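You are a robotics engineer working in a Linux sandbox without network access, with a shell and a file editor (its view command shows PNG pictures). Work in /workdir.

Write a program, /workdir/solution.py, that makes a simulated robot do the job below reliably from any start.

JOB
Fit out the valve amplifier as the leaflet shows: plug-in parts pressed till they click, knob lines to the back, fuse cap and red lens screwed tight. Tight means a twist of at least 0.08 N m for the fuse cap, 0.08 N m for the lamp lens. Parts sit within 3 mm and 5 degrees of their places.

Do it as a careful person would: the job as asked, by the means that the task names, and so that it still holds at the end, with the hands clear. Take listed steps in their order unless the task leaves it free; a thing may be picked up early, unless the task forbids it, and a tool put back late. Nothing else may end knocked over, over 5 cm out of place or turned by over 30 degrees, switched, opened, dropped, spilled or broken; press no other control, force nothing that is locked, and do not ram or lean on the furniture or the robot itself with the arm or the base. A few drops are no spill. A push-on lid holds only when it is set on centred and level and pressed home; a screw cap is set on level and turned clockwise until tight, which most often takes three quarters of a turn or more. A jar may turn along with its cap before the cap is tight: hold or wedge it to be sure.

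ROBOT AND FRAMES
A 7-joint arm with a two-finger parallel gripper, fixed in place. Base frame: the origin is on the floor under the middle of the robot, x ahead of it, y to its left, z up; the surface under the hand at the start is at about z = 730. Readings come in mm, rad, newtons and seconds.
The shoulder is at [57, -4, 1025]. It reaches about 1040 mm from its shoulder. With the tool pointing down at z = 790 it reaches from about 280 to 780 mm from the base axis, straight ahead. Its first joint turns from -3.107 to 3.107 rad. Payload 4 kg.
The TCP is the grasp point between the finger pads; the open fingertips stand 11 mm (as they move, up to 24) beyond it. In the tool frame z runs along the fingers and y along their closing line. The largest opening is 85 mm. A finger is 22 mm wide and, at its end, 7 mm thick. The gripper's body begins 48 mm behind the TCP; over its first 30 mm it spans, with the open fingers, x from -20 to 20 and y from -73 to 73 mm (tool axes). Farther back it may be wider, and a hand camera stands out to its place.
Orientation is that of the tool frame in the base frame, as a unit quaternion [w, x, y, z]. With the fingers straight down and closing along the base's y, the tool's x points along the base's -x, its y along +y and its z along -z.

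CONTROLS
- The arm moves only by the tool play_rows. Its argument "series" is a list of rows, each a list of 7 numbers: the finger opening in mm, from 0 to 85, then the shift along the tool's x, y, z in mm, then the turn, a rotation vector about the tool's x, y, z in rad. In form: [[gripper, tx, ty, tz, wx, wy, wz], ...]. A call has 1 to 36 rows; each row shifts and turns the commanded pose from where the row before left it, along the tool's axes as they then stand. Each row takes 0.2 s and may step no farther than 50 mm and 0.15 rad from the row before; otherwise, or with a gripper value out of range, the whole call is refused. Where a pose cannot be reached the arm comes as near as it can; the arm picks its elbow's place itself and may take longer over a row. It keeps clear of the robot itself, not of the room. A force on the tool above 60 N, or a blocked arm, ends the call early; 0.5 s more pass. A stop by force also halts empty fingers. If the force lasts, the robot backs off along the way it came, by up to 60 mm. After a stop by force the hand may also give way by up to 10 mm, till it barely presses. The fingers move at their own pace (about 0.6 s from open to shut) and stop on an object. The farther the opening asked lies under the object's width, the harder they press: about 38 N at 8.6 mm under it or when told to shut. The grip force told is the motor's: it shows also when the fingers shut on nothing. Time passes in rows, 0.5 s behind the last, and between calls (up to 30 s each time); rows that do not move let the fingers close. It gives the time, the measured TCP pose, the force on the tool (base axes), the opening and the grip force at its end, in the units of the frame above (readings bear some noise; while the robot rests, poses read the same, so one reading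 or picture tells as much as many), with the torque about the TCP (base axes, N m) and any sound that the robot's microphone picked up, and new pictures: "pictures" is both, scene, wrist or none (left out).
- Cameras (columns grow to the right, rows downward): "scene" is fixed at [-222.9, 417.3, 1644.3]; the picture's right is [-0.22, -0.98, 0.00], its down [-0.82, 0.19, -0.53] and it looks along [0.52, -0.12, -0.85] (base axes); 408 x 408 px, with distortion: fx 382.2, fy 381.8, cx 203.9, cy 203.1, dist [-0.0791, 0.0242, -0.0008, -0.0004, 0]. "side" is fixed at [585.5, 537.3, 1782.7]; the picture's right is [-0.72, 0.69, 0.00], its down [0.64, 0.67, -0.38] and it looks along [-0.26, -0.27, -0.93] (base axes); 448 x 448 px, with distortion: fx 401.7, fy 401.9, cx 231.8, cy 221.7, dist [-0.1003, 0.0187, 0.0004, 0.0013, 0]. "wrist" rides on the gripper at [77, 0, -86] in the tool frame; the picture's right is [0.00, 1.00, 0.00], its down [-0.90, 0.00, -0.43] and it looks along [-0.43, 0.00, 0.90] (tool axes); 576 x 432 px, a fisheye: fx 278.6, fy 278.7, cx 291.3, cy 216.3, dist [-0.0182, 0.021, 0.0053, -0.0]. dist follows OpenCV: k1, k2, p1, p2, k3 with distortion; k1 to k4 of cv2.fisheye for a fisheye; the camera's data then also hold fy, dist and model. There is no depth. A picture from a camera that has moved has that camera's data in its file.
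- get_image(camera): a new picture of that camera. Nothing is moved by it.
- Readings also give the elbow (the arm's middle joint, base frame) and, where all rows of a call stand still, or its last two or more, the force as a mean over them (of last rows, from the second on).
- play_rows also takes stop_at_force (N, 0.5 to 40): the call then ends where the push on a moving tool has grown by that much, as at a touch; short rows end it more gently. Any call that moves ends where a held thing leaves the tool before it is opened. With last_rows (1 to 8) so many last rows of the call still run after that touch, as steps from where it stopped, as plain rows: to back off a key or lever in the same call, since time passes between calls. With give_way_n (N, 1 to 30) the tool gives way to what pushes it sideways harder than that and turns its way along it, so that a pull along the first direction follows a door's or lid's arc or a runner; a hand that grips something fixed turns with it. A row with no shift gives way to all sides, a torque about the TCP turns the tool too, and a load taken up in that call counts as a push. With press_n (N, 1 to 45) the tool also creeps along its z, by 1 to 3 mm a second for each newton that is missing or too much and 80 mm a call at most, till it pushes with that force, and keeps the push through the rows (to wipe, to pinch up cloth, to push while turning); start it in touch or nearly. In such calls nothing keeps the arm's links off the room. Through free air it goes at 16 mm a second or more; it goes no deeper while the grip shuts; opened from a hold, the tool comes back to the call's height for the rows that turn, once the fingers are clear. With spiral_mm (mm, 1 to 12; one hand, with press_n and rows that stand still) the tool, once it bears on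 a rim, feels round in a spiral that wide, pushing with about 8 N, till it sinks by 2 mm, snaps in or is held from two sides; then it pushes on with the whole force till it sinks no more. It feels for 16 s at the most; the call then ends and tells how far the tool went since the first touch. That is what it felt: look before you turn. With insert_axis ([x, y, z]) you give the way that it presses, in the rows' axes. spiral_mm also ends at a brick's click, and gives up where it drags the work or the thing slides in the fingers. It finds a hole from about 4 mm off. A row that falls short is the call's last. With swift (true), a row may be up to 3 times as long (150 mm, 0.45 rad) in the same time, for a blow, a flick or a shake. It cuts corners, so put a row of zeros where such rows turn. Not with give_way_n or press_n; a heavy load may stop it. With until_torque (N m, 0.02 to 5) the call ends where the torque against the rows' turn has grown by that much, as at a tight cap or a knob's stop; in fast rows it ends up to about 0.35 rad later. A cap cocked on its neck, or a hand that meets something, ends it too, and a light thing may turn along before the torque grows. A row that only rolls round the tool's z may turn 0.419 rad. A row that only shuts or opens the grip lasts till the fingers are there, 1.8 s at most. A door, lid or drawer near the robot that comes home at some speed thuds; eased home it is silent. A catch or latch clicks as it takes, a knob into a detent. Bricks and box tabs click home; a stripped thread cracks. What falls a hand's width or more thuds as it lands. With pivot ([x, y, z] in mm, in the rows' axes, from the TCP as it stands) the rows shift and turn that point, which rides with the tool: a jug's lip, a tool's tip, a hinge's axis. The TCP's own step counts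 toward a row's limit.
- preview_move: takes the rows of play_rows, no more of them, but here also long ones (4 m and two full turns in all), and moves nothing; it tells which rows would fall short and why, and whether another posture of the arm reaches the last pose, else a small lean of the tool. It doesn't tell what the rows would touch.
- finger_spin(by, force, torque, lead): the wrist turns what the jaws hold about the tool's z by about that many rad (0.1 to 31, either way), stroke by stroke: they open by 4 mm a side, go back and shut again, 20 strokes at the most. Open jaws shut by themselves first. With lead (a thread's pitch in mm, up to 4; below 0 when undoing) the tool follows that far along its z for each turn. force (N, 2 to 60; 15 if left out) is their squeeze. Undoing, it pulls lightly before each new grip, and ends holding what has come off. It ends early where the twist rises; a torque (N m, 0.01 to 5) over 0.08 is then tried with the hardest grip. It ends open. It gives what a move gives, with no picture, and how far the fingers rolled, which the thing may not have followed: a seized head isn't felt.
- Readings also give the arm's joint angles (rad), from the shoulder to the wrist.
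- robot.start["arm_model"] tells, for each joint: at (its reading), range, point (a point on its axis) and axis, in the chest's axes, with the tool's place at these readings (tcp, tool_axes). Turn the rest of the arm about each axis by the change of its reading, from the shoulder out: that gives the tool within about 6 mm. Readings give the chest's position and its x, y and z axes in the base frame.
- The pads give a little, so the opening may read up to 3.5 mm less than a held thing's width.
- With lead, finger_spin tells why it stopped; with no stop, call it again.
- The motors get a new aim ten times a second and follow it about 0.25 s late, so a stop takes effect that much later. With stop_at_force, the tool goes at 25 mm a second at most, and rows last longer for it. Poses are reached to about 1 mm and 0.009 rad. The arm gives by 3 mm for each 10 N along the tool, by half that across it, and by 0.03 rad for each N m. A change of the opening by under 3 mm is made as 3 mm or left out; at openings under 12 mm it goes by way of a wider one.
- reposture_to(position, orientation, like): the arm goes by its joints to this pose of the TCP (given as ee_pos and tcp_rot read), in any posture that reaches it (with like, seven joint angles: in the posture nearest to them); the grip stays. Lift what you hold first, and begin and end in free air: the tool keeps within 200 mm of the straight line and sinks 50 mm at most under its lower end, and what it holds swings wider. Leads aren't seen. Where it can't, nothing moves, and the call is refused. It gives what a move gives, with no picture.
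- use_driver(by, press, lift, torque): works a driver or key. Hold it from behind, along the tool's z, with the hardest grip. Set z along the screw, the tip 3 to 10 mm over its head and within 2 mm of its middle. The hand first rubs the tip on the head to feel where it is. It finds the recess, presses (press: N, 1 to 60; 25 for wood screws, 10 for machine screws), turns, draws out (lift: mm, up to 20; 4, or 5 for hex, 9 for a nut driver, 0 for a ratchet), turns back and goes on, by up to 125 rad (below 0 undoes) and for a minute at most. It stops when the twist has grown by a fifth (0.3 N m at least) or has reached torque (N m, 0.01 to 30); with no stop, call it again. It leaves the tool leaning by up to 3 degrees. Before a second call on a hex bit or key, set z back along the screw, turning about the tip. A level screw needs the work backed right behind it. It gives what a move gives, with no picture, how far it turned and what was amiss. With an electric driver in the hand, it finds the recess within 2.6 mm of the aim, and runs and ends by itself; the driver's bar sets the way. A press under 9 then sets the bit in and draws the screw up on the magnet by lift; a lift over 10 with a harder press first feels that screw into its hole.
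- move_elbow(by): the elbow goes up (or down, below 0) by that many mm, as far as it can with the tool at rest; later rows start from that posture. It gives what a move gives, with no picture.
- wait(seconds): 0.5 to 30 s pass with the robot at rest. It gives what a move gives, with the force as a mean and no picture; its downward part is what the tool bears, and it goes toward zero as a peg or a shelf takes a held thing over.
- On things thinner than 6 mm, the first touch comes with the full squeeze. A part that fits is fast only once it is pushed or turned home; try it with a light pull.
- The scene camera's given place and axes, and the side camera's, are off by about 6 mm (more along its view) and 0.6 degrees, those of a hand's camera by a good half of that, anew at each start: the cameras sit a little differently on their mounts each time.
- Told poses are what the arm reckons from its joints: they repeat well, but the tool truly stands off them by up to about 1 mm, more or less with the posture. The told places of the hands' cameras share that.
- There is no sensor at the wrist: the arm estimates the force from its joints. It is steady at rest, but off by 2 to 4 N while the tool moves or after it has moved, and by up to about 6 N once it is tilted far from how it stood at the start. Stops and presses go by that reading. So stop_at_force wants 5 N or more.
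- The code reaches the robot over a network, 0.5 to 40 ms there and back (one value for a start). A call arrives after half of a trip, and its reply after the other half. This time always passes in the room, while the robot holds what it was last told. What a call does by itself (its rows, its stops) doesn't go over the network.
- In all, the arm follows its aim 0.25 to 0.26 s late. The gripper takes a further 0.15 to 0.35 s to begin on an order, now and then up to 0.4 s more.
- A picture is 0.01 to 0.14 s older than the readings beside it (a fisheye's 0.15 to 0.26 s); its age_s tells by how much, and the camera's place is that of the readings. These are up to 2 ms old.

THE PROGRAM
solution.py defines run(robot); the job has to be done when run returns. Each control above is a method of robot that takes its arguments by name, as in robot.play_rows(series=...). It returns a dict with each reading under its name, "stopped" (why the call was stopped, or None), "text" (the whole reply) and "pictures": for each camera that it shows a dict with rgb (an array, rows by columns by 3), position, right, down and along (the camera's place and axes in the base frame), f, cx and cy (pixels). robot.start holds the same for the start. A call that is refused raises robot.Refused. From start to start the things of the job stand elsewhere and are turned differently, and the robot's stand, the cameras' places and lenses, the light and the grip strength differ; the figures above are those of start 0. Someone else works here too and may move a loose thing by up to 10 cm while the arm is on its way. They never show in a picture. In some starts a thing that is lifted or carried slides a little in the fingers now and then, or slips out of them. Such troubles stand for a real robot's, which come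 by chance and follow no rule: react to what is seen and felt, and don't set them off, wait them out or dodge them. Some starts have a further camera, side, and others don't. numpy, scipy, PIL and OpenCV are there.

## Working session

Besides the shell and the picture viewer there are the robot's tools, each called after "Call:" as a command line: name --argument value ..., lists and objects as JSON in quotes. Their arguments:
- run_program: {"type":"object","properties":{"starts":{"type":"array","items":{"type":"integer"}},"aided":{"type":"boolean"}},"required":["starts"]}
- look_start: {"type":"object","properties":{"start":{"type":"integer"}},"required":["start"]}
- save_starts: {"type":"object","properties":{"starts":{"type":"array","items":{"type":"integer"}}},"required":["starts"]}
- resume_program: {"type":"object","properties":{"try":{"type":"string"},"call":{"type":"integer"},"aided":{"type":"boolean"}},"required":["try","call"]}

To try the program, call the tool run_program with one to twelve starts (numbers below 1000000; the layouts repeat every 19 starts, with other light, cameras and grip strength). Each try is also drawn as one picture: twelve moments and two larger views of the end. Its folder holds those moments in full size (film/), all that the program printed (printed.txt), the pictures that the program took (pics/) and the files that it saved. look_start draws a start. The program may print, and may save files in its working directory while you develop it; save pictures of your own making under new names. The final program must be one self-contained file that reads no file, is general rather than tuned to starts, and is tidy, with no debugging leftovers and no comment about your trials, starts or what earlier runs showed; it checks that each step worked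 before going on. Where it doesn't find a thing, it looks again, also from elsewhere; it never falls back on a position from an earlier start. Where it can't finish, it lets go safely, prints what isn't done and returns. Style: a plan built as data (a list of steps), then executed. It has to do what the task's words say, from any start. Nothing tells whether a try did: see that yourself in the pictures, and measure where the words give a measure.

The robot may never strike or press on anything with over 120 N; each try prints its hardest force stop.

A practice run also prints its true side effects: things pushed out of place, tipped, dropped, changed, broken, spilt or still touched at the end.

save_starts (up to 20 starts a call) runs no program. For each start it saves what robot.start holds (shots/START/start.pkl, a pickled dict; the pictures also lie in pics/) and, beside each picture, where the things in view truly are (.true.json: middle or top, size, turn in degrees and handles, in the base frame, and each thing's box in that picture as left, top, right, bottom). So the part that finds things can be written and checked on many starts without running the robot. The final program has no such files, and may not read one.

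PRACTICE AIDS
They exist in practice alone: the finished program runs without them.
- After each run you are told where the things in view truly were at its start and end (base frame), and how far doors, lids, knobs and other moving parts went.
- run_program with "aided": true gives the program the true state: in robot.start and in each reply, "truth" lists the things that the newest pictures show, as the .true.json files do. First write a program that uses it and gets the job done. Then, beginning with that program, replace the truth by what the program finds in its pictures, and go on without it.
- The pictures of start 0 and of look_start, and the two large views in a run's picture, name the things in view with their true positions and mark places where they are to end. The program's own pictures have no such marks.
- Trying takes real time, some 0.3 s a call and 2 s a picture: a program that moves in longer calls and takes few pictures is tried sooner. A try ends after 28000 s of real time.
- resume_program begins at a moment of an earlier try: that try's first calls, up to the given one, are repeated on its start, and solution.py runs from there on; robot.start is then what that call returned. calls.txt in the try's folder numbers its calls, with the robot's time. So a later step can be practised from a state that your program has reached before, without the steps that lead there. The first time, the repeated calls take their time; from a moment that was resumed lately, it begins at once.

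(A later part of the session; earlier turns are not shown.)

```bash
cd /workdir && cat src/40_find.py | cut -c1-260
```

```text
# ---------------------------------------------------------------- finding parts

MAT_COLOUR = np.array([71.0, 93.0, 77.0])
# Each material is a few blobs in (brightness, warmth, pinkness): their share, middle and spread, all in hundredths.
COLOURS = {
    'mat': ((96, 443, -4, -22, 16, 2, 2), (4, 403, 0, -20, 32, 4, 3)),
    'table': ((62, 520, 16, -7, 13, 3, 2), (26, 539, 10, -10, 11, 3, 2), (12, 546, 2, -13, 10, 4, 3)),
    'rack': ((66, 522, 24, -10, 12, 3, 2), (26, 533, 16, -9, 11, 4, 3), (8, 487, 23, -8, 16, 4, 2)),
    'chassis': ((96, 532, 6, -6, 11, 2, 2), (4, 455, 10, -6, 33, 3, 2)),
    'rack side': ((60, 502, 23, -9, 20, 3, 2), (40, 523, 20, -10, 11, 4, 3)),
    'chassis side': ((84, 471, 9, -9, 15, 3, 2), (16, 417, 8, -14, 24, 8, 4)),
    'hole': ((64, 405, 31, -14, 24, 11, 4), (36, 412, 3, -15, 14, 4, 3)),
    'blue': ((59, 448, -42, 7, 17, 6, 2), (41, 456, -22, 3, 41, 13, 5)),
    'stripe': ((100, 492, -17, 4, 24, 6, 2),),
    'red': ((57, 404, 71, 54, 24, 8, 8), (43, 428, 41, 27, 38, 12, 13)),
    'brown': ((81, 443, 25, 0, 25, 11, 6), (19, 384, 56, -5, 31, 5, 4)),
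    'black': ((44, 427, 0, -1, 32, 2, 2), (39, 371, 1, -12, 52, 4, 6), (17, 415, 19, -6, 39, 8, 3)),
    'hollow': ((59, 444, 0, -2, 55, 3, 3), (41, 346, 4, -8, 44, 5, 9)),
    'metal': ((47, 501, 1, -1, 19, 3, 2), (35, 544, -4, -1, 14, 3, 2), (18, 455, 5, -8, 29, 8, 5)),
    'brass': ((68, 439, 38, -26, 33, 15, 6), (32, 496, 23, -14, 26, 7, 4)),
    'frosted': ((82, 509, 6, -6, 16, 4, 2), (18, 468, 3, -12, 17, 2, 3)),
    'plate': ((53, 427, -1, -3, 20, 3, 3), (27, 428, 8, -4, 32, 6, 3), (20, 467, -4, -1, 30, 3, 2)),
    'getter': ((51, 451, 0, -3, 33, 5, 3), (31, 467, 14, -8, 30, 4, 3), (18, 414, -2, -14, 19, 3, 4)),
    'stem': ((100, 454, 14, -9, 32, 8, 4),),
    'mica': ((68, 462, 5, -5, 29, 6, 3), (32, 434, 0, -6, 21, 3, 3)),
    'pins': ((38, 506, 10, -6, 24, 4, 3), (34, 475, 1, -4, 43, 5, 3), (29, 450, -2, -10, 26, 3, 5)),
    'glass': ((43, 426, -2, -14, 17, 3, 4), (35, 495, 14, -8, 20, 5, 2), (22, 450, 11, -8, 28, 9, 3)),
    'dark red': ((100, 350, 55, 40, 30, 15, 15),),
}
GROUNDS = ('table', 'mat', 'rack', 'chassis', 'rack side', 'chassis side', 'hole')
PLAIN_GROUND = ((75, 0, 0, 0, 4, 1.5, 1.5), (21, -6, 0, 0, 11, 2.2, 2), (4, -35, 1, 0, 25, 3, 3))  # against its own mean
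MATERIALS = [name for name in COLOURS if name not in GROUNDS] + ['mirror', 'outside']
STENCIL_ANGLES = np.radians(np.arange(0, 180.1, 7.5))
SPOTS, EDGES = 192, 96
LEAST_SCORE = 0.4


@dataclass
class Stencil:
    """What a kind looks like from each of the STENCIL_ANGLES to its axis. Points are given along the axis, toward
    the camera and sideways, from the part's middle."""
    spots: np.ndarray
    materials: np.ndarray
    area: np.ndarray
    edges: np.ndarray
    tangents: np.ndarray


def draw_kind(kind, angle, pixel=0.5):
    """Draws a kind as seen from this angle to its axis: its spots, their materials, its area, its edges."""
    to_picture = np.array([[math.sin(angle), -math.cos(angle), 0], [0, 0, 1], [math.cos(angle), math.sin(angle), 0]])
    surface, material, edges = [], [], []
    for name, *line in kind.skin:
        line = np.reshape(line, (-1, 2)) - [kind.length / 2, 0]
        for a, b in zip(line, line[1:]):
            h, r = np.linspace(a, b, 2 + int(np.linalg.norm(b - a) / (0.7 * pixel))).T[:, :, None]
            t = np.linspace(0, math.pi, 2 + int(max(a[1], b[1]) * math.pi / (0.7 * pixel)))
            surface.append(np.stack([h + 0 * t, r * np.cos(t), r * np.sin(t)], axis=-1).reshape(-1, 3))
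            dh, dr = unit(b - a)
            grazing = np.abs(dh * np.cos(t) * math.sin(angle) - dr * math.cos(angle)) + 0 * h < 0.6
            material.append(np.where(grazing & (name == 'metal'), MATERIALS.index('mirror'), MATERIALS.index(name)).ravel())
            slope = (b[1] - a[1]) * math.cos(angle) / ((b[0] - a[0]) * math.sin(angle) + 1e-9)
            if abs(slope) < 1 and a[0] != b[0]:
                ends = [np.array([h, r * slope, r * math.sqrt(1 - slope ** 2)]) for h, r in (a, b)]
                count = 1 + int(abs(b[0] - a[0]) * math.sin(angle) / 1.5)
                edges += [[*(ends[0] + (ends[1] - ends[0]) * (i + 0.5) / count), *unit(ends[1] - ends[0])] for i in range(count)]
        for h, r in line[line[:, 1] > 0]:
            for t in (np.arange(int(2 * r)) + 0.5) * math.pi / int(2 * r):
                tangent = np.array([0, -math.sin(t), math.cos(t)])
                if np.linalg.norm((to_picture @ tangent)[:2]) > 0.4:
                    edges.append([h, r * math.cos(t), r * math.sin(t), *tangent])
    surface, material, edges = np.vstack(surface), np.concatenate(material), np.array(edges)
    flat = surface @ to_picture.T
    offset, outside = int((kind.length / 2 + 28) / pixel), MATERIALS.index('outside')

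    def cell(p):
        return np.rint(p[:, 0] / pixel).astype(int) + offset, np.abs(np.rint(p[:, 1] / pixel)).astype(int)

    depth = flat[:, 2] - 1000 * (material == MATERIALS.index('glass'))
    order = np.argsort(depth)
    shown = np.full((2 * offset, 60), -1)
    shown[cell(flat[order])] = order
    label = np.where(shown >= 0, material[shown], outside)
    away = cv2.distanceTransform((shown < 0).astype(np.uint8), cv2.DIST_L2, 5) * pixel
    rows, columns = np.nonzero((away == 0) | ((away > 1.2) & (away < 3)))
    order = np.lexsort((columns * (-1) ** (rows // 6), rows // 6, label[rows, columns]))
    pick = order[((np.arange(SPOTS) + 0.5) / SPOTS * len(order)).astype(int)]
    rows, columns = rows[pick], columns[pick]
    _, nearest = cKDTree(flat[::7, :2]).query(np.column_stack([rows - offset, columns]) * pixel)
    spot_depth = np.where(shown[rows, columns] >= 0, flat[shown[rows, columns], 2], flat[::7][nearest, 2])
    spots = np.column_stack([(rows - offset) * pixel, columns * pixel * (-1) ** np.arange(SPOTS), spot_depth]) @ to_picture

    at, normal = edges[:, :3] @ to_picture.T, unit((edges[:, 3:] @ to_picture.T)[:, 1::-1] * [1, -1])
    sides = [cell(at[:, :2] + normal * step) for step in (0.8, -0.8)]
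    behind = np.minimum(*[np.where(shown[side] >= 0, depth[shown[side]], -1000) for side in sides])
    edges = edges[(label[sides[0]] != label[sides[1]]) & (behind < at[:, 2] + 2.5)]
    edges = edges[np.linspace(0, len(edges) - 1, EDGES // 2).astype(int)]
    edges = np.vstack([edges, edges * [1, 1, -1, 1, 1, -1]])
    return spots, label[rows, columns], 2 * (shown >= 0).sum() * pixel ** 2, edges[:, :3], edges[:, 3:]


@functools.lru_cache(maxsize=None)
def stencil(kind):
    columns = [np.array(column) for column in zip(*(draw_kind(kind, angle) for angle in STENCIL_ANGLES))]
    return Stencil(*(column if column.dtype.kind == 'i' else column.astype(np.float32) for column in columns))


def surfaces_seen(view):
    """For each pixel: how far away the fixed kit is, and which of the GROUNDS shows there (-1 for anything else)."""
    height, width = view.free.shape
    rays = view.rays(grid(np.arange(0.5, width, 2), np.arange(0.5, height, 2), 0)[..., :2])
    reach, which = first_surface(view.eye, view.eye + rays)
    reach = np.minimum(reach, 2000)
    hit = view.eye + rays * reach[..., None]
    ground = np.where((which < 4) & (hit[..., 0] < OTHER_THINGS[0][0]), which, -1)
    side = hit[..., 2] < BLOCK_HI[np.clip(which, 0, 3), 2] - 0.01
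    ground = np.where(side & (ground >= 0), np.array([-1, 1, 4, 5])[np.clip(which, 0, 3)], ground)
    for x, y, radius in RACK_HOLES:
        ground[(which == 2) & (np.hypot(hit[..., 0] - x, hit[..., 1] - y) < radius)] = 6
    for s in SOCKETS:
        for z in (CHASSIS_TOP, (CHASSIS_TOP + s.rim) / 2, s.rim):
            toward = np.array([s.x, s.y, z]) - view.eye
            ground[rays @ toward > math.sqrt(max(toward @ toward - (s.outer + 4) ** 2, 0))] = -1
    reach = cv2.dilate(reach.astype(np.float32), np.ones((3, 3)))
    return [cv2.resize(image.astype(np.float32), (width, height), interpolation=cv2.INTER_NEAREST) for image in (reach, ground)]


def blob_density(features, blobs):
    total = 0
    for share, *shape in blobs:
        t = 1 / (1 + sum(((f - m) / s) ** 2 for f, m, s in zip(features, shape, shape[3:])) / 10)
        total = total + 1e4 * share / math.prod(shape[3:]) * (t * t * t) ** 2
    return total


def local_mean(images, weight):
    """The images' weighted means over some 40 pixels around each pixel."""
    def spread(image):
        small = cv2.resize(image, None, fx=1 / 8, fy=1 / 8, interpolation=cv2.INTER_AREA)
        return cv2.GaussianBlur(small, (0, 0), 2.2) + 0.002 * small.mean()
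    total = spread(weight) + 1e-12
    return np.stack([cv2.resize(spread(image * weight) / total, weight.shape[::-1]) for image in images])


class Evidence:
    """For each pixel of a view: how much likelier each material is there than the bare kit, and its edges."""

    def __init__(self, view):
        self.view = view
        depth, ground = surfaces_seen(view)
        self.depth = depth * (view.free > 0)
        self.colour = np.log(cv2.GaussianBlur(view.rgb, (0, 0), 0.6) * self.balance(view, ground) + 6)
        r, g, b = np.moveaxis(100 * self.colour, -1, 0)
        self.features = features = np.stack([(r + g + b) / 3, (r - b) / 2, (r + b) / 2 - g])
        density = {name: blob_density(features, blobs) for name, blobs in COLOURS.items()}
        anything = sum(density.values()) / len(density)
        for i, name in enumerate(GROUNDS[:4]):
            here = (ground == i) * view.free
            if here.sum() > 500:
                for _ in range(2):
                    share = density[name] / (density[name] + 3 * anything + 100)
                    density[name] = blob_density(features - local_mean(features, here * share), PLAIN_GROUND)
        shows = [cv2.dilate((ground == i).astype(np.uint8), np.ones((4, 4), np.uint8)) for i in range(-1, len(GROUNDS))]
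        room = (depth > 1000) * view.free
        unknown = np.where(room, 0.6 * anything + 0.3 * blob_density(features - local_mean(features, room), PLAIN_GROUND), 1.5 * anything)
        bare = np.maximum.reduce([unknown * shows[0]] + [density[name] * mask for name, mask in zip(GROUNDS, shows[1:])])
        density['mirror'] = 0.6 * bare + 0.7 * density['metal'] + 0.2 * density['glass']
        bare = bare + anything * np.where(sum(shows) > 1, 0.8, 0.15).astype(np.float32) + 3
        odds = [np.log((density[name] + 3) / bare).clip(-3, 4) / 3 for name in MATERIALS[:-1]]
        self.foreground = np.maximum.reduce(odds) * view.free
        self.odds = np.stack(odds + [0.25 - 0.7 * np.maximum(self.foreground, 0)]).astype(np.float32)
        dx, dy = (cv2.Sobel(self.colour, cv2.CV_32F, *order, scale=1 / 8) for order in ((1, 0), (0, 1)))
        self.tensor = np.dstack([(dx * dx).mean(axis=2), (dx * dy).mean(axis=2), (dy * dy).mean(axis=2)])

    @staticmethod
    def balance(view, ground):
        """Gains that give the mat, or else the chassis or table, its usual colour."""
        for block, usual in ((1, MAT_COLOUR), (3, [207, 209, 183]), (0, [213, 200, 157])):
            pixels = view.rgb[(ground == block) & (view.free > 0)]
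            if len(pixels) > 3000:
                return (usual / np.median(pixels[::5], axis=0)).astype(np.float32)
        return np.ones(3, np.float32)

    def explain(self, part):
        """Takes away the evidence that this part accounts for."""
        mask = np.zeros(self.depth.shape, np.uint8)
        cv2.fillConvexPoly(mask, cv2.convexHull(np.rint(self.view.project(part.balls()[:, :3])).astype(np.int32)), 1)
        mask = cv2.dilate(mask, np.ones((3, 3), np.uint8)) > 0
        self.odds[:-1, mask] = np.minimum(self.odds[:-1, mask], 0)
        self.odds[-1, mask] = self.foreground[mask] = 0
        self.tensor[mask] *= 0.05

    def worth(self, points):
        """How well this view shows these places."""
        distance = np.linalg.norm(points - self.view.eye, axis=-1)
        return (sample(self.depth, self.view.project(points)) > distance - 3) * (200 / distance) ** 3

    def rate(self, kind, middles, axes, stride=1, sharp=True, like=None):
        """For many poses of a kind: how well each fits the picture, what share of it shows, and its area. If a
        pose is given that they are all like, they share its stencil."""
        view, shape = self.view, stencil(kind)
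        toward = view.eye - middles
        distance = np.linalg.norm(toward, axis=1, keepdims=True)
        cosine = np.clip((axes * toward).sum(axis=1) / distance[:, 0], -1, 1)
        front = unit(toward / distance - axes * cosine[:, None] + 1e-6)
        frames = (np.stack([axes, front, np.cross(axes, front)], axis=1) @ view.pose.R).astype(np.float32)
        centre = (-toward @ view.pose.R)[:, None].astype(np.float32)
        angle = np.arccos(cosine) if like is None else np.full(len(axes), angle_between(like.axis, view.eye - like.middle))
        index = np.rint(angle / STENCIL_ANGLES[1]).astype(int)

        def seen(points):
            own = points[index] @ frames + centre
            pixels = view.project_own(own)
            column = np.clip(pixels[..., 0] + 0.5, 0, self.depth.shape[1] - 1).astype(np.int32)
            row = np.clip(pixels[..., 1] + 0.5, 0, self.depth.shape[0] - 1).astype(np.int32)
            inside = (row > 0) & (row < self.depth.shape[0] - 1) & (column > 0) & (column < self.depth.shape[1] - 1)
            return pixels, row, column, inside & (self.depth[row, column] > np.sqrt((own * own).sum(axis=-1)) - 4)

        _, row, column, shown = seen(shape.spots[:, ::stride])
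        fit = (self.odds[shape.materials[index, ::stride], row, column] * shown).mean(axis=1)
        if sharp:
            pixels, _, _, edge_shown = seen(shape.edges)
            x, y = np.moveaxis(unit(seen(shape.edges + shape.tangents)[0] - pixels), -1, 0)
            xx, xy, yy = np.moveaxis(sample(self.tensor, pixels), -1, 0)
            strength = np.sqrt(np.maximum((xx - yy) * (y * y - x * x) - 4 * xy * x * y, 0))
            fit = fit + ((strength / (strength + 0.08) - 0.15) * edge_shown).mean(axis=1)
        return fit, shown.mean(axis=1), shape.area[index]


def best_views(evidences, point, count):
    """The views that show this place best, each with its weight."""
    worth = np.array([e.worth(point[None])[0] for e in evidences])
    order = [i for i in np.argsort(-worth)[:count] if worth[i] > 0.2 * worth.max()]
    return [(evidences[i], math.sqrt(worth[i])) for i in order]


def rate(chosen, kind, middles, axes, **options):
    """The fit of many poses over the chosen views, and the area that each accounts for."""
    total, shown, area = 0, 0, 0
    for evidence, weight in chosen:
        fit, share, size = evidence.rate(kind, middles, axes, **options)
        total, shown, area = total + weight * size * fit, shown + weight * size * np.maximum(share, 0.6), area + weight * size * share
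    return total / shown, area / sum(weight for _, weight in chosen)


@functools.lru_cache(maxsize=None)
def floor_map():
    places = grid(np.arange(-700.0, 700), np.arange(-300.0, 400), 0)
    height = np.maximum(cv2.erode(floor_height(places), np.ones((3, 3))), TABLE_TOP * (places[..., 1] > BLOCK_LO[0, 1] - 3))
    behind = (np.abs(places[..., 0]) < LEAFLET_HALF - 2) & (places[..., 1] > LEAFLET_FOOT[1] + 2)
    height[behind] = LEAFLET_FOOT[2] - (places[behind, 1] - LEAFLET_FOOT[1] - 2) * LEAFLET_NORMAL[1] / LEAFLET_NORMAL[2]
    for x, y, radius in RACK_HOLES:
        height[np.hypot(places[..., 0] - x, places[..., 1] - y) < radius + 1.5] = MAT_TOP
    return height


def hover(kind, middles, axes):
    """How far poses of a kind are above the surfaces that would bear them (below 0: sunk into them)."""
    points = Part(kind, np.zeros(3), UP).balls()[::2, :3]
    side = unit(np.cross(axes, UP) + [1e-6, 0, 0])
    points = points @ np.stack([np.cross(side, axes), side, axes], axis=1) + middles[:, None]
    column, row = (np.clip(points[..., i] + low + 0.5, 0, size - 1).astype(int) for i, low, size in ((0, 700, 1400), (1, 300, 700)))
    return (points[..., 2] - floor_map()[row, column]).min(axis=1)


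def refine(part, chosen, spread, rounds, freedom=(1, 1, 1, 1, 1), borne=True, count=48):
    """Moves the part to where it fits the views best. Its freedom is in x, y, z, tilt and azimuth. A part that is
    borne has to touch the ground."""
    random = np.random.default_rng(1)
    start, lever = part, max(part.kind.length / 2.5, 8)
    basis, mask = np.array(across(part.axis)), np.array(freedom, float)
    mean, root = np.zeros(5), np.diag(mask * spread)

    def score(values):
        middles, axes = start.middle + values[:, :3], unit(start.axis + values[:, 3:] @ basis / lever)
        fit, _ = rate(chosen, part.kind, middles, axes, like=part)
        if borne:
            fit = fit - 0.4 * np.tanh(np.maximum(np.abs(hover(part.kind, middles, axes)) - 1, 0) / 8)
        return fit, middles, axes

    for _ in range(rounds):
        noise = random.standard_normal((count // 2, 5))
        values = mean + np.vstack([noise, -noise]) @ root.T
        elite = values[np.argsort(-score(values)[0])[:count // 5]]
        scatter = (elite - mean).T @ (elite - mean) / len(elite)
        root = np.linalg.cholesky(0.6 * scatter + 0.3 * root @ root.T + 1e-9 * np.eye(5)) * mask[:, None]
        mean = elite.mean(axis=0)
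        (fit,), (middle,), (axis,) = score(mean[None])
        part = replace(part, middle=middle, axis=axis, score=float(fit))
    return part


def rack_places(kind):
    """The poses in which this kind stands in the holes of the rack that are made for it."""
    sunk = min(RACK_TOP - MAT_TOP, kind.drums[0][1])
    return [Part(kind, np.array([x, y, RACK_TOP - sunk + kind.length / 2]), UP)
            for x, y, radius in RACK_HOLES if 0.3 < radius - kind.drums[0][2] < 1.2 and (kind is FUSE or len(kind.drums) > 2)]


def at_rest(part):
    """The nearest pose in which the part lies flat or stands, if there is one close by."""
    kind, standing = part.kind, abs(part.axis[2]) > 0.7
    axis = UP * np.sign(part.axis[2]) if standing else heading(math.atan2(part.axis[1], part.axis[0]), math.radians(kind.rest[0]))
    height = kind.length / 2 if standing else kind.rest[1]
    middle = part.middle * [1, 1, 0] + UP * (height + min(BLOCK_HI[:4, 2], key=lambda z: abs(z + height - part.middle[2])))
    if angle_between(axis, part.axis) < 0.45 and abs(middle[2] - part.middle[2]) < 7:
        return replace(part, middle=middle, axis=axis)
    return None


def knob_line(part, chosen):
    """The azimuth of the white line on top of an upright part, and how much brighter it is than the rest."""
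    angles = np.radians(np.arange(0, 360, 2))
    spokes = part.at(part.kind.length) + np.array([heading(a) for a in angles])[:, None] * np.arange(4, 8.6, 0.5)[:, None]
    chosen = [(e, weight) for e, weight in chosen if e.worth(spokes).min() > 0]
    if not chosen:
        return 0.0, 0.0
    profile = sum(weight * sample(e.colour, e.view.project(spokes)).mean(axis=(1, 2)) for e, weight in chosen)
    profile = (profile - np.median(profile)) / sum(weight for _, weight in chosen)
    bright = np.maximum(profile - 0.5 * profile.max(), 0) * (np.cos(angles - angles[profile.argmax()]) > 0.7)
    return math.atan2(bright @ np.sin(angles), bright @ np.cos(angles)), float(profile.max())


def settle(part, evidences):
    """The part's exact pose: in the rack or resting flat if the views allow that, else leaning."""
    chosen = best_views(evidences, part.middle, 5)
    if not chosen:
        return replace(part, score=0.0)
    free = refine(part, chosen, 1.5, 8)
    options = [(free, 0.0)]
    flat = at_rest(free)
    if flat:
        bonus = 0.03 if flat.axis[2] < -0.9 else 0.08
        options.append((refine(flat, chosen, 0.8, 5, (1, 1, 0, 0, abs(flat.axis[2]) < 0.9), count=30), bonus))
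    for racked in rack_places(part.kind):
        if np.linalg.norm(racked.middle - part.middle) < 10:
            options.append((refine(racked, chosen, 0.4, 4, (1, 1, 0, 0, 0), count=30), 0.4 if part.kind is FUSE else 0.2))
    best, bonus = max(options, key=lambda option: option[0].score + option[1])
    if best.kind in (KNOB, FUSE_CAP) and best.axis[2] > 0.9:
        line, contrast = knob_line(best, chosen)
        lined = np.clip((contrast - 0.35) / 0.15, -1, 1)
        bonus += 0.2 * lined if best.kind is KNOB else -0.2 * max(lined, 0)
        best = replace(best, line=line if best.kind is KNOB and best.axis[2] > 0.9999 else None)
    return replace(best, score=best.score + bonus)


def resting_poses(kind, places):
    """The ways in which a part can rest with its middle over these places: middles [place, way] and axes [way]."""
    tilt, height = math.radians(kind.rest[0]), kind.rest[1]
    count = 24 if kind.length > 60 else 16
    axes = [heading(2 * math.pi * i / count, tilt) for i in range(count)] + [UP, -UP]
    heights = [height] * count + [kind.length / 2] * 2
    for tilt in (math.radians(35), math.radians(120)):
        axes += [heading(i * math.pi / 6, tilt) for i in range(12)]
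        heights += [kind.length / 2 * abs(math.cos(tilt)) * 0.6 + height * 0.6] * 12
    middles = places[:, None] * [1, 1, 0] + UP * (np.maximum(floor_height(places), TABLE_TOP)[:, None] + np.array(heights))[..., None]
    return middles, np.array(axes)


def candidates(kind, evidences, places):
    """Rough poses near the places in which a part of this kind may be."""
    if kind.length > 60:
        places = places[np.rint(places[:, :2].sum(axis=1) / 4) % 2 == 0]
    worth = np.array([e.worth(places) for e in evidences])
    worth = np.sqrt(worth * (worth >= np.sort(worth, axis=0)[-min(2, len(evidences))]))
    middles, axes = resting_poses(kind, places)
    fit = np.zeros((len(places), len(axes)))
    for evidence, weight in zip(evidences, worth):
        use = np.flatnonzero(weight)
        if len(use):
            value = evidence.rate(kind, middles[use].reshape(-1, 3), np.tile(axes, (len(use), 1)), stride=5, sharp=False)[0]
            fit[use] += value.reshape(len(use), -1) * (weight[use] / worth[:, use].sum(axis=0))[:, None]
    fit[:, -24:] -= 0.06
    found = []
    while len(found) < 80 and fit.size and fit.max() > 0.05:
        i, j = np.unravel_index(fit.argmax(), fit.shape)
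        found.append(Part(kind, middles[i, j], axes[j], fit[i, j]))
        near = np.linalg.norm(places - places[i], axis=1) < max(12, kind.length * 0.3)
        fit[np.ix_(near, axes @ axes[j] > 0.5)] = 0
        fit[near] -= 0.05
    return found


def overlaps(a, b):
    """Whether two parts would reach well into each other."""
    def core(part):
        radius = min(max(r for _, _, r in part.kind.drums), part.kind.length / 2, 15)
        return np.array([part.at(h) for h in np.linspace(radius, part.kind.length - radius, 7)]), radius
    (p, r), (q, s) = core(a), core(b)
    return np.linalg.norm(p[:, None] - q, axis=-1).min() < 0.7 * (r + s)


def find_parts(evidences, wanted, area, known=()):
    """Looks for parts within the area (x from, to, y from, to), at most as many of each kind as are wanted.
    The known parts are those that are not looked for."""
    for evidence in evidences:
        for part in known:
            evidence.explain(part)
    places = grid(np.arange(area[0], area[1], 4.0), np.arange(area[2], area[3], 4.0), 0).reshape(-1, 3)
    places[:, 2] = np.maximum(floor_height(places), TABLE_TOP) + 9
    behind_leaflet = (np.abs(places[:, 0]) < LEAFLET_HALF + 15) & (places[:, 1] > LEAFLET_FOOT[1] + 25)
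    places = places[(places[:, 2] < CHASSIS_TOP + 20) & (places[:, 1] > BLOCK_LO[0, 1] - 8) & ~behind_leaflet]
    marks = [cv2.dilate(cv2.blur(e.foreground, (3, 3)), np.ones((5, 5), np.uint8)) for e in evidences]

    def marked(points, least):
        worth = np.array([e.worth(points) for e in evidences]) ** 2
        strength = np.array([sample(mark, e.view.project(points)) for e, mark in zip(evidences, marks)])
        return (worth * strength).sum(axis=0) > least * worth.sum(axis=0)

    places = places[marked(places, 0.45) | (marked(places + 54 * UP, 0.7) & marked(places + 40 * UP, 0.3))]
    wanted, found, queue, order = dict(wanted), [], [], itertools.count()

    def enter(part, stage, hope):
        """Queues a pose by how much of the pictures it may yet account for."""
        chosen = best_views(evidences, part.middle, 5)
        if chosen:
            (fit,), (size,) = rate(chosen, part.kind, part.middle[None], part.axis[None])
            score = part.score if stage == 2 else fit + hope
            if score > LEAST_SCORE:
                heapq.heappush(queue, (-(score - 0.3) * size ** 0.7, next(order), stage, len(found), part, hope))

    for kind in [kind for kind, count in wanted.items() if count]:
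        for part in candidates(kind, evidences, places) if len(places) else ():
            enter(part, 0, 0.4)
        for part in rack_places(kind):
            if area[0] < part.middle[0] < area[1] and area[2] < part.middle[1] < area[3]:
                enter(part, 1, 0.5)
    while queue:
        _, _, stage, seen, part, hope = heapq.heappop(queue)
        if not wanted[part.kind] or any(overlaps(part, other) for other in (*found, *known)):
            continue
        if any(np.linalg.norm(other.middle - part.middle) < 90 for other in found[seen:]):
            enter(part, min(stage, 1), hope)
        elif stage == 0:
            enter(refine(part, best_views(evidences, part.middle, 3), 2.5, 5, count=36), 1, 0.3)
        elif stage == 1:
            enter(settle(part, evidences), 2, hope)
        else:
            found.append(part)
            wanted[part.kind] -= 1
            for evidence in evidences:
                evidence.explain(part)
    return found
```

```bash
cd /workdir && cat dev/logger.py dev/lib.py dev/tplan.py dev/build.sh dev/truth.py dev/show.py; ls runs | tail -20; ls runs/016_start3
```

```text
# ---- development logging
import pickle, time
LOG = []; _f = open('log.txt', 'w'); _T0 = time.time(); CUR = {'seat': ''}
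np.set_printoptions(precision=1, suppress=True, linewidth=200)
def say(*a): print(*a, file=_f, flush=True)
def truth_of(arm, reply, kind, near):
    T = [dict(t, k=arm.kit.inverse().apply(t['centre'])) for t in reply.get('truth') or [] if t['name'].endswith(kind.name)]
    return min(T, key=lambda t: np.linalg.norm(t['k'] - near), default=None)
_call = Arm.call
def call(self, name, **k):
    r = _call(self, name, **k); p = self.pose
    heard = r['text'][r['text'].find('heard'):].split('\n')[0] if 'heard' in r['text'] else ''
    extra = ' '.join('%s=%s' % (a, b) for a, b in k.items() if a in ('press_n', 'stop_at_force', 'by'))
    say('    %.0f %s n%d %s' % (r['t'], name[:4], len(k.get('series', ())), extra), p.p, 'F', np.array(r['wrist_force']), 'gap %.1f' % self.gap, r['stopped'] or '', heard)
    if 'press_n' in k: say('      TEXT', r['text'][r['text'].find('chest axes'):].split('\n', 1)[-1].replace('\n', ' | ')[:400])
    return r
Arm.call = call
def snap(self):
    o = self.arm.robot.get_image(camera='wrist'); pic = o['pictures']['wrist']; CUR['reply'] = o
    d = dict(pic); d['rgb'] = cv2.imencode('.png', np.asarray(pic['rgb'], np.uint8))[1]
    m = self.mount_error
    rec = dict(tag=CUR.get('tag'), seat=CUR['seat'], pic=d, kit=(self.arm.kit.p, self.arm.kit.R), mount=m and (m.p, m.R), gap=self.arm.gap, pose=(self.arm.pose.p, self.arm.pose.R), truth=o.get('truth'), held=CUR.get('held'))
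    with open('pics.pkl', 'ab') as f: pickle.dump(rec, f)
    return View(pic, self.arm.kit, self.mount_error, self.arm.gap)
Eyes.snap = snap
def traced(cls, name, before=None, after=None):
    old = getattr(cls, name)
    def new(self, *a, **k):
        t0 = time.process_time(); tag = CUR.get('tag'); CUR['tag'] = name
        if before: before(self, *a)
        try: r = old(self, *a, **k)
        except Trouble as t:
            say('  TROUBLE in', name, t); raise
        finally: CUR['tag'] = tag
        if after: after(self, r, *a)
        return r
    setattr(cls, name, new)
def show(p): return '%s %s az %.0f tilt %.1f sc %.2f%s' % (p.kind.name, p.middle, math.degrees(math.atan2(p.axis[1], p.axis[0])), math.degrees(math.acos(np.clip(p.axis[2], -1, 1))), p.score, '' if p.line is None else ' line %.1f' % math.degrees(p.line))
def b_fit(self, seat): CUR['seat'] = seat.name; say('==', seat.name, 'real %.0f cpu %.0f' % (time.time() - _T0, time.process_time()))
traced(Fitter, 'fit', b_fit)
traced(Bench, 'find_kit', None, lambda self, r: say('KIT', self.arm.kit.p, '%.2f' % math.degrees(math.atan2(self.arm.kit.R[1, 0], self.arm.kit.R[0, 0]))))
traced(Bench, 'survey', None, lambda self, r: [say('  SURVEY', show(p)) for p in self.loose])
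def a_inspect(self, r, part, *a):
    t = truth_of(self.arm, CUR['reply'], part.kind, (r or part).middle)
    say('  INSPECT', show(r) if r else 'NONE at %s' % part.middle, '| true', t and (t['k'] - (r or part).middle, t['tilt']))
traced(Bench, 'inspect', None, a_inspect)
def b_take(self, m):
    say('  MOVE', m.hold.family, 'cost %.1f' % m.cost, 'open %.0f %.0f' % (m.take.opening, m.leave.opening), 'held at', m.hold.part(m.part.kind).middle, 'to', show(m.goal), 'hand az %.0f' % math.degrees(math.atan2(*-m.leave.pose.R[1::-1, 2])))
traced(Fitter, 'take', b_take)
def a_hold(self, r, m):
    h = self.held; CUR['held'] = (h.kind.name, h.middle, h.axis); CUR['tag'] = 'hold'
    if AIDED[0] and LOOK_HOLD: self.eyes.snap()
    CUR['held'] = None
    w = h.moved(self.arm.pose); t = truth_of(self.arm, CUR['reply'], h.kind, w.middle)
    if t: say('  HOLD true-believed (tool)', self.arm.pose.R.T @ (t['k'] - w.middle), 'tilt', t['tilt'], '/ %.1f' % math.degrees(math.acos(np.clip(w.axis[2], -1, 1))))
LOOK_HOLD = True
traced(Fitter, 'check_hold', None, a_hold)
def a_set(self, r, m, seat):
    if AIDED[0]:
        t = truth_of(self.arm, self.arm.robot.get_image(camera='scene'), seat.kind, seat.part.middle)
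        say('  SEATED', seat.name, t and (t['k'] - seat.part.middle, t['tilt'], t['yaw']))
traced(Fitter, 'set_in', None, a_set)
AIDED = [False]; _run = run
def run(robot):
    AIDED[0] = 'truth' in robot.start
    _run(robot); say('END real %.0f cpu %.0f' % (time.time() - _T0, time.process_time()))
import glob,sys,pickle,time,os
for f in sorted(glob.glob('/workdir/src/*.py')): exec(compile(open(f).read(),f,'exec'))
np.set_printoptions(precision=2,suppress=True,linewidth=200)
sys.path.insert(0,'/workdir/dev')
def load(f): return pickle.load(open(f,'rb'))
def survey(s):
    d=load(f'/workdir/data/s{s}.pkl'); kit=Pose(*d['kit']); m=Pose(*d['mount'])
    vs=[View(p,kit,m,85) for p in d['pics']]
    T=[dict(t,k=kit.inverse().apply(t['centre'])) for t in d['truth']]
    return vs,T,kit
def mosaic(vs,u0=-560,u1=560,v0=-240,v1=250,s=1.0,z=750):
    P=grid(np.arange(u0,u1,s),np.arange(v1,v0,-s),z); best=np.zeros(P.shape[:2]); out=np.zeros(P.shape,np.float32)
    for v in vs:
        px=v.project(P); w=sample(v.free,px)*(v.eye[2]-z)/np.linalg.norm(P-v.eye,axis=-1)**1.2
        m=w>best; out[m]=sample(v.rgb,px)[m]; best[m]=w[m]
    return np.ascontiguousarray(out[:,:,::-1].clip(0,255).astype(np.uint8))
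STARTS=[0,1,2,3,4,5,6,7,8,9,13,14,16,17]
ALL={CAPACITOR:2,RECTIFIER:1,POWER_VALVE:2,SMALL_VALVE:3,SHIELD:3,LAMP:1,FUSE:1,LENS:1,FUSE_CAP:1,KNOB:5}
KIND={k.name:k for k in ALL}; KIND['smoothing capacitor']=CAPACITOR
def overlay(view,parts,sc=1.0,box=None):
    im=np.ascontiguousarray(view.rgb[:,:,::-1].clip(0,255).astype(np.uint8)); o=np.zeros(2)
    if box is not None:
        c=view.project(box[0]); n=int(box[1]*view.focal[0]/np.linalg.norm(box[0]-view.eye)); im=cv2.getRectSubPix(im,(n,n),tuple(c.tolist())); o=c-(n-1)/2; sc=box[2]/n
    im=cv2.resize(im,None,fx=sc,fy=sc,interpolation=cv2.INTER_CUBIC)
    if box is not None: im=cv2.resize(im,(box[2],box[2]))
    for p in parts:
        d=unit(view.eye-p.middle); c=p.axis@d; f=unit(d-p.axis*c+1e-6); F=np.stack([p.axis,f,np.cross(p.axis,f)])
        e=stencil(p.kind).edges[int(round(np.arccos(np.clip(c,-1,1))/STENCIL_ANGLES[1]))]@F+p.middle
        for q in (view.project(e)-o+.5)*sc-.5:
            x,y=int(round(q[0])),int(round(q[1]))
            if 0<=x<im.shape[1] and 0<=y<im.shape[0]: im[y:y+2,x:x+2]=(255,0,255)
        q=(view.project(p.at(p.kind.length))-o+.5)*sc-.5; cv2.circle(im,(int(q[0]),int(q[1])),2,(0,255,255),-1)
    return im
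def sheet(ims,cols,f='v/a.png'):
    ims=list(ims)
    while len(ims)%cols: ims.append(ims[0]*0)
    cv2.imwrite('/workdir/'+f,np.vstack([np.hstack(ims[i:i+cols]) for i in range(0,len(ims),cols)]))
def tiltof(p): return np.degrees(np.arccos(np.clip(p.axis[2],-1,1)))
exec(open('/workdir/dev/lib.py').read())
from multiprocessing import Pool
class R: start={}
def inventory(s):
    F=sorted([Part(KIND[o[0]],o[1],o[2],o[3],line=np.random.default_rng(int(abs(o[1][0]*10))).uniform(0,6.28) if o[0]=='control knob' else None) for o in load(f'data/f{s}.pkl')],key=lambda p:-p.score)
    return [p for k in ALL for p in [q for q in F if q.kind is k][:ALL[k]]]
def desc(m): return '%s/%.1f'%(m.hold.family[0] if m.hold.family[0]=='ends' else m.hold.family[0]*m.hold.family[1],m.cost)
def one(s):
    arm=Arm(R); arm.kit=Pose(*load(f'data/s{s}.pkl')['kit']); loose=inventory(s); done=[]; out='%d:'%s; T=time.time()
    for seat in SEATS:
        t0=time.time(); c=[p for p in loose if p.kind is seat.kind]
        if not c: out+=' | none'; done.append(seat.part); continue
        for p in c:
            mv=plan_fitting(arm,p,seat,[q for q in loose if q is not p]+done)
            if mv: break
        out+=' | '+seat.kind.name.split()[-1][:4]+' '+('>'.join(desc(m) for m in mv) if mv else 'FAIL %d,%d,%d t%d'%(*p.middle,tiltof(p)))+(' (%ds)'%(time.time()-t0) if time.time()-t0>4 else '')
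        loose.remove(p); done.append(seat.part)
    return out+' T%d'%(time.time()-T)
if __name__=='__main__':
    t0=time.time(); print([(k.name,len(holds(k))) for k in ALL],time.time()-t0)
    with Pool(2) as P:
        for o in P.imap(one,[int(a) for a in sys.argv[1:]] or STARTS): print(o,flush=True)
#!/bin/bash
cd /workdir; cat src/*.py "$@" > solution.py; python -c "import ast;ast.parse(open('solution.py').read())"; python -m pyflakes solution.py 2>/dev/null | grep -v redefinition | head
import json,numpy as np
def things(s):
    d={}
    for c in ['scene','side','wrist']:
        for t in json.load(open(f'/workdir/shots/{s}/pics/000_{c}.true.json'))['things']: d[(t['name'],tuple(t['centre']))]=t
    return list(d.values())
def kit(s):
    k=[t for t in things(s%19) if t['name']=='control knob' and t['yaw'] in (-20,-65)][0]
    yaw=np.radians(k['yaw']-25); R=np.array([[np.cos(yaw),-np.sin(yaw)],[np.sin(yaw),np.cos(yaw)]])
    return np.array(k['centre'][:2])-R@[228,-137],yaw,R
import sys,pickle,cv2,numpy as np
# show.py out scale cols [crop x0 y0 x1 y1] files
def load(f):
    if f.endswith('.pkl'): return pickle.load(open(f,'rb'))['pic']['rgb'][:,:,::-1]
    return cv2.imread(f)
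a=sys.argv[1:]; out=a[0]; sc=float(a[1]); cols=int(a[2]); a=a[3:]; crop=None; rot=False
if a[0]=='rot': rot=True; a=a[1:]
if a[0]=='crop': crop=[int(x) for x in a[1:5]]; a=a[5:]
ims=[]
for f in a:
    im=load(f)
    if crop: im=im[crop[1]:crop[3],crop[0]:crop[2]]
    if rot: im=im[::-1,::-1]
    im=cv2.resize(np.ascontiguousarray(im),None,fx=sc,fy=sc,interpolation=cv2.INTER_CUBIC)
    cv2.putText(im,f.split('/')[-1],(4,14),0,0.5,(0,255,255),1)
    ims.append(im)
while len(ims)%cols: ims.append(ims[0]*0)
cv2.imwrite(out,np.vstack([np.hstack(ims[i:i+cols]) for i in range(0,len(ims),cols)]))
010_start4
011_start4
012_start4
013_start4
014_start0
014_start1
015_start13
015_start14
015_start16
015_start17
015_start2
015_start3
015_start4
015_start5
015_start6
015_start7
015_start8
015_start9
016_start3
016_start8
calls.txt
film
film.png
log.txt
pics
pics.pkl
printed.txt
solution.py
```

```bash
cd /workdir && grep -n -B4 -A2 "refused" runs/016_start8/log.txt | cut -c1-220 | head -60; grep -n "refused" runs/016_start3/log.txt | head; grep -n -i "refus" runs/016_start8/calls.txt | head -5 | cut -c1-600; head -5 runs/016_start8/calls.txt | cut -c1-500
```

```text
56-    150 play n1  [253.4  44.8 775.7] F [ 1.3  1.  -1.5] gap 34.4  
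57-    151 play n3  [252.5  44.  805.6] F [ 2.3  0.9 -2.7] gap 34.4  
58-  HOLD true-believed (tool) [-0.2 -1.6 -0.4] tilt 90 / 89.9
59-    153 repo n0  [240.1  39.8 897.6] F [ 1.7 -0.4 -2.2] gap 34.4  
60:  TROUBLE in set_in reposture_to was refused: it found no way there; nothing moved
61-    154 play n1  [240.   40.  897.8] F [ 1.7 -0.3 -1.7] gap 42.4  heard: thud
62-    156 play n6  [239.   39.8 958.6] F [ 1.9  0.  -2.5] gap 42.4  
--
134-    301 play n1  [239.   46.8 777.2] F [ 1.1  1.4 -0.3] gap 34.8  
135-    303 play n4  [238.   47.1 814.6] F [ 0.7  0.6 -2.2] gap 34.8  
136-  HOLD true-believed (tool) [ 1.1  1.  -0.4] tilt 90 / 89.8
137-    304 repo n0  [221.6  28.1 896.9] F [ 1.4  0.6 -1.9] gap 34.8  
138:  TROUBLE in set_in reposture_to was refused: it found no way there; nothing moved
139-    305 play n1  [221.4  28.8 897.3] F [ 1.4  1.  -1. ] gap 42.8  heard: thud
140-    307 play n6  [221.6  28.2 956.4] F [ 1.7  1.1 -2.5] gap 42.8  
--
614-    1237 play n3  [-414.3   -6.1  779.6] F [ 3.1  1.1 -2.4] gap 20.8  
615-  HOLD true-believed (tool) [-1.1 -1.1 -0. ] tilt 89 / 90.0
616-    1238 repo n0  [-378.2   -8.1  832.8] F [ 3.5  0.7 -2.2] gap 20.8  
617-    1241 repo n0  [-204.2  -21.   880.7] F [ 1.8  1.7 -1.6] gap 20.8  
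618:  TROUBLE in set_in reposture_to was refused: it found no way there; nothing moved
619-    1242 play n1  [-204.4  -21.   880.8] F [ 1.6  1.6 -1.6] gap 28.8  
620-    1244 play n6  [-204.   -20.9  941.8] F [ 2.1  2.  -2.3] gap 28.8  
--
966-    2085 play n6  [297.9 116.8 828.7] F [ 1.2  0.6 -1.7] gap 28.3  
967-  HOLD true-believed (tool) [ 1.  -0.7 -0.7] tilt 90 / 90.0
968-    2088 repo n0  [259.7  68.7 964.1] F [ 1.4  1.  -1.8] gap 28.3  
969-    2092 repo n0  [ 61.9   9.7 996.7] F [ 2.3  1.4 -2.5] gap 28.3  
970:  TROUBLE in set_in reposture_to was refused: it found no way there; nothing moved
971-    2094 play n1  [ 61.9   9.8 996.6] F [ 2.3  1.3 -2.3] gap 36.0  
972-    2095 play n6  [  61.5    9.4 1056.6] F [ 3.8  0.8 -1.3] gap 36.0  
--
1095-    2370 play n3  [-279.2  -30.1  808.2] F [ 1.9 -0.2 -2.3] gap 28.1  
1096-  HOLD true-believed (tool) [-0.5  0.4 -0.8] tilt 90 / 90.0
1097-    2371 repo n0  [-256.8  -25.   875.9] F [ 1.5  0.7 -2.5] gap 28.1  
1098-    2375 repo n0  [-144.8  -31.8  912.5] F [-0.5  0.6 -1.2] gap 28.1  
1099:  TROUBLE in set_in reposture_to was refused: it found no way there; nothing moved
1100-    2376 play n1  [-144.7  -31.7  912.5] F [-0.6  0.6 -1.2] gap 36.0  
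1101-    2378 play n6  [-144.7  -32.3  972.7] F [-0.3  0.9 -1.4] gap 36.0  
--
1182-    2590 repo n0  [-194.1   46.1  912.6] F [ 3.6  0.9 -2.3] gap 85.2  
1183-    2596 repo n0  [-276.9 -244.1  791.4] F [ 2.3 -0.5 -2.4] gap 85.2  
1184-  INSPECT pilot lamp [-211.1 -197.6  748. ] az -146 tilt 95.0 sc 0.99 | true (array([-1.5, -0.4,  0.2]), 95)
1185-  MOVE (30, 1) cost 4.0 open 29 29 held at [-2.8  0.  26.7] to pilot lamp [132. -68. 807.] az 0 tilt 0.0 sc 0.00 hand az 15
1186:  TROUBLE in take reposture_to was refused: it found no way there; nothing moved
1187-    2599 play n6  [-277.  -244.   851.7] F [ 2.8  0.5 -2.3] gap 85.2  
1188-    2601 repo n0  [-276.3 -243.1  791.4] F [ 2.3  1.8 -1.8] gap 85.2  
1189-  INSPECT pilot lamp [-211.  -197.7  748. ] az -147 tilt 95.0 sc 1.01 | true (array([-1.7, -0.3,  0.2]), 95)
1190-  MOVE (30, 1) cost 4.0 open 29 29 held at [-2.8  0.  26.7] to pilot lamp [132. -68. 807.] az 0 tilt 0.0 sc 0.00 hand az 15
1191:  TROUBLE in take reposture_to was refused: it found no way there; nothing moved
1192-    2604 play n6  [-276.3 -243.   851.2] F [ 2.1  0.5 -1.9] gap 85.2  
1193-    2605 repo n0  [-276.3 -242.9  791.4] F [ 3.   1.4 -1.8] gap 85.2  
1194-  INSPECT pilot lamp [-210.9 -197.9  748. ] az -146 tilt 95.0 sc 1.03 | true (array([-1.8, -0.1,  0.2]), 95)
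1195-  MOVE (30, 1) cost 4.0 open 29 29 held at [-2.8  0.  26.7] to pilot lamp [132. -68. 807.] az 0 tilt 0.0 sc 0.00 hand az 15
1196:  TROUBLE in take reposture_to was refused: it found no way there; nothing moved
1197-    2608 play n6  [-276.3 -243.2  851.2] F [ 3.5  0.7 -2.8] gap 85.2  
1198-    2609 repo n0  [-275.9 -243.4  790.9] F [ 2.6  0.9 -0.7] gap 85.2  
1199-  INSPECT pilot lamp [-211.3 -198.1  748. ] az -147 tilt 95.0 sc 1.00 | true (array([-1.4,  0.1,  0.2]), 95)
1200-  MOVE (30, 1) cost 4.0 open 29 29 held at [-2.8  0.  26.7] to pilot lamp [132. -68. 807.] az 0 tilt 0.0 sc 0.00 hand az 15
1201:  TROUBLE in take reposture_to was refused: it found no way there; nothing moved
284:  TROUBLE in set_in reposture_to was refused: it found no way there; nothing moved
442:  TROUBLE in set_in reposture_to was refused: it found no way there; nothing moved
1 1.2 s play_rows
2 1.3 s get_image
3 11.7 s reposture_to
4 11.7 s get_image
5 19.5 s reposture_to
```

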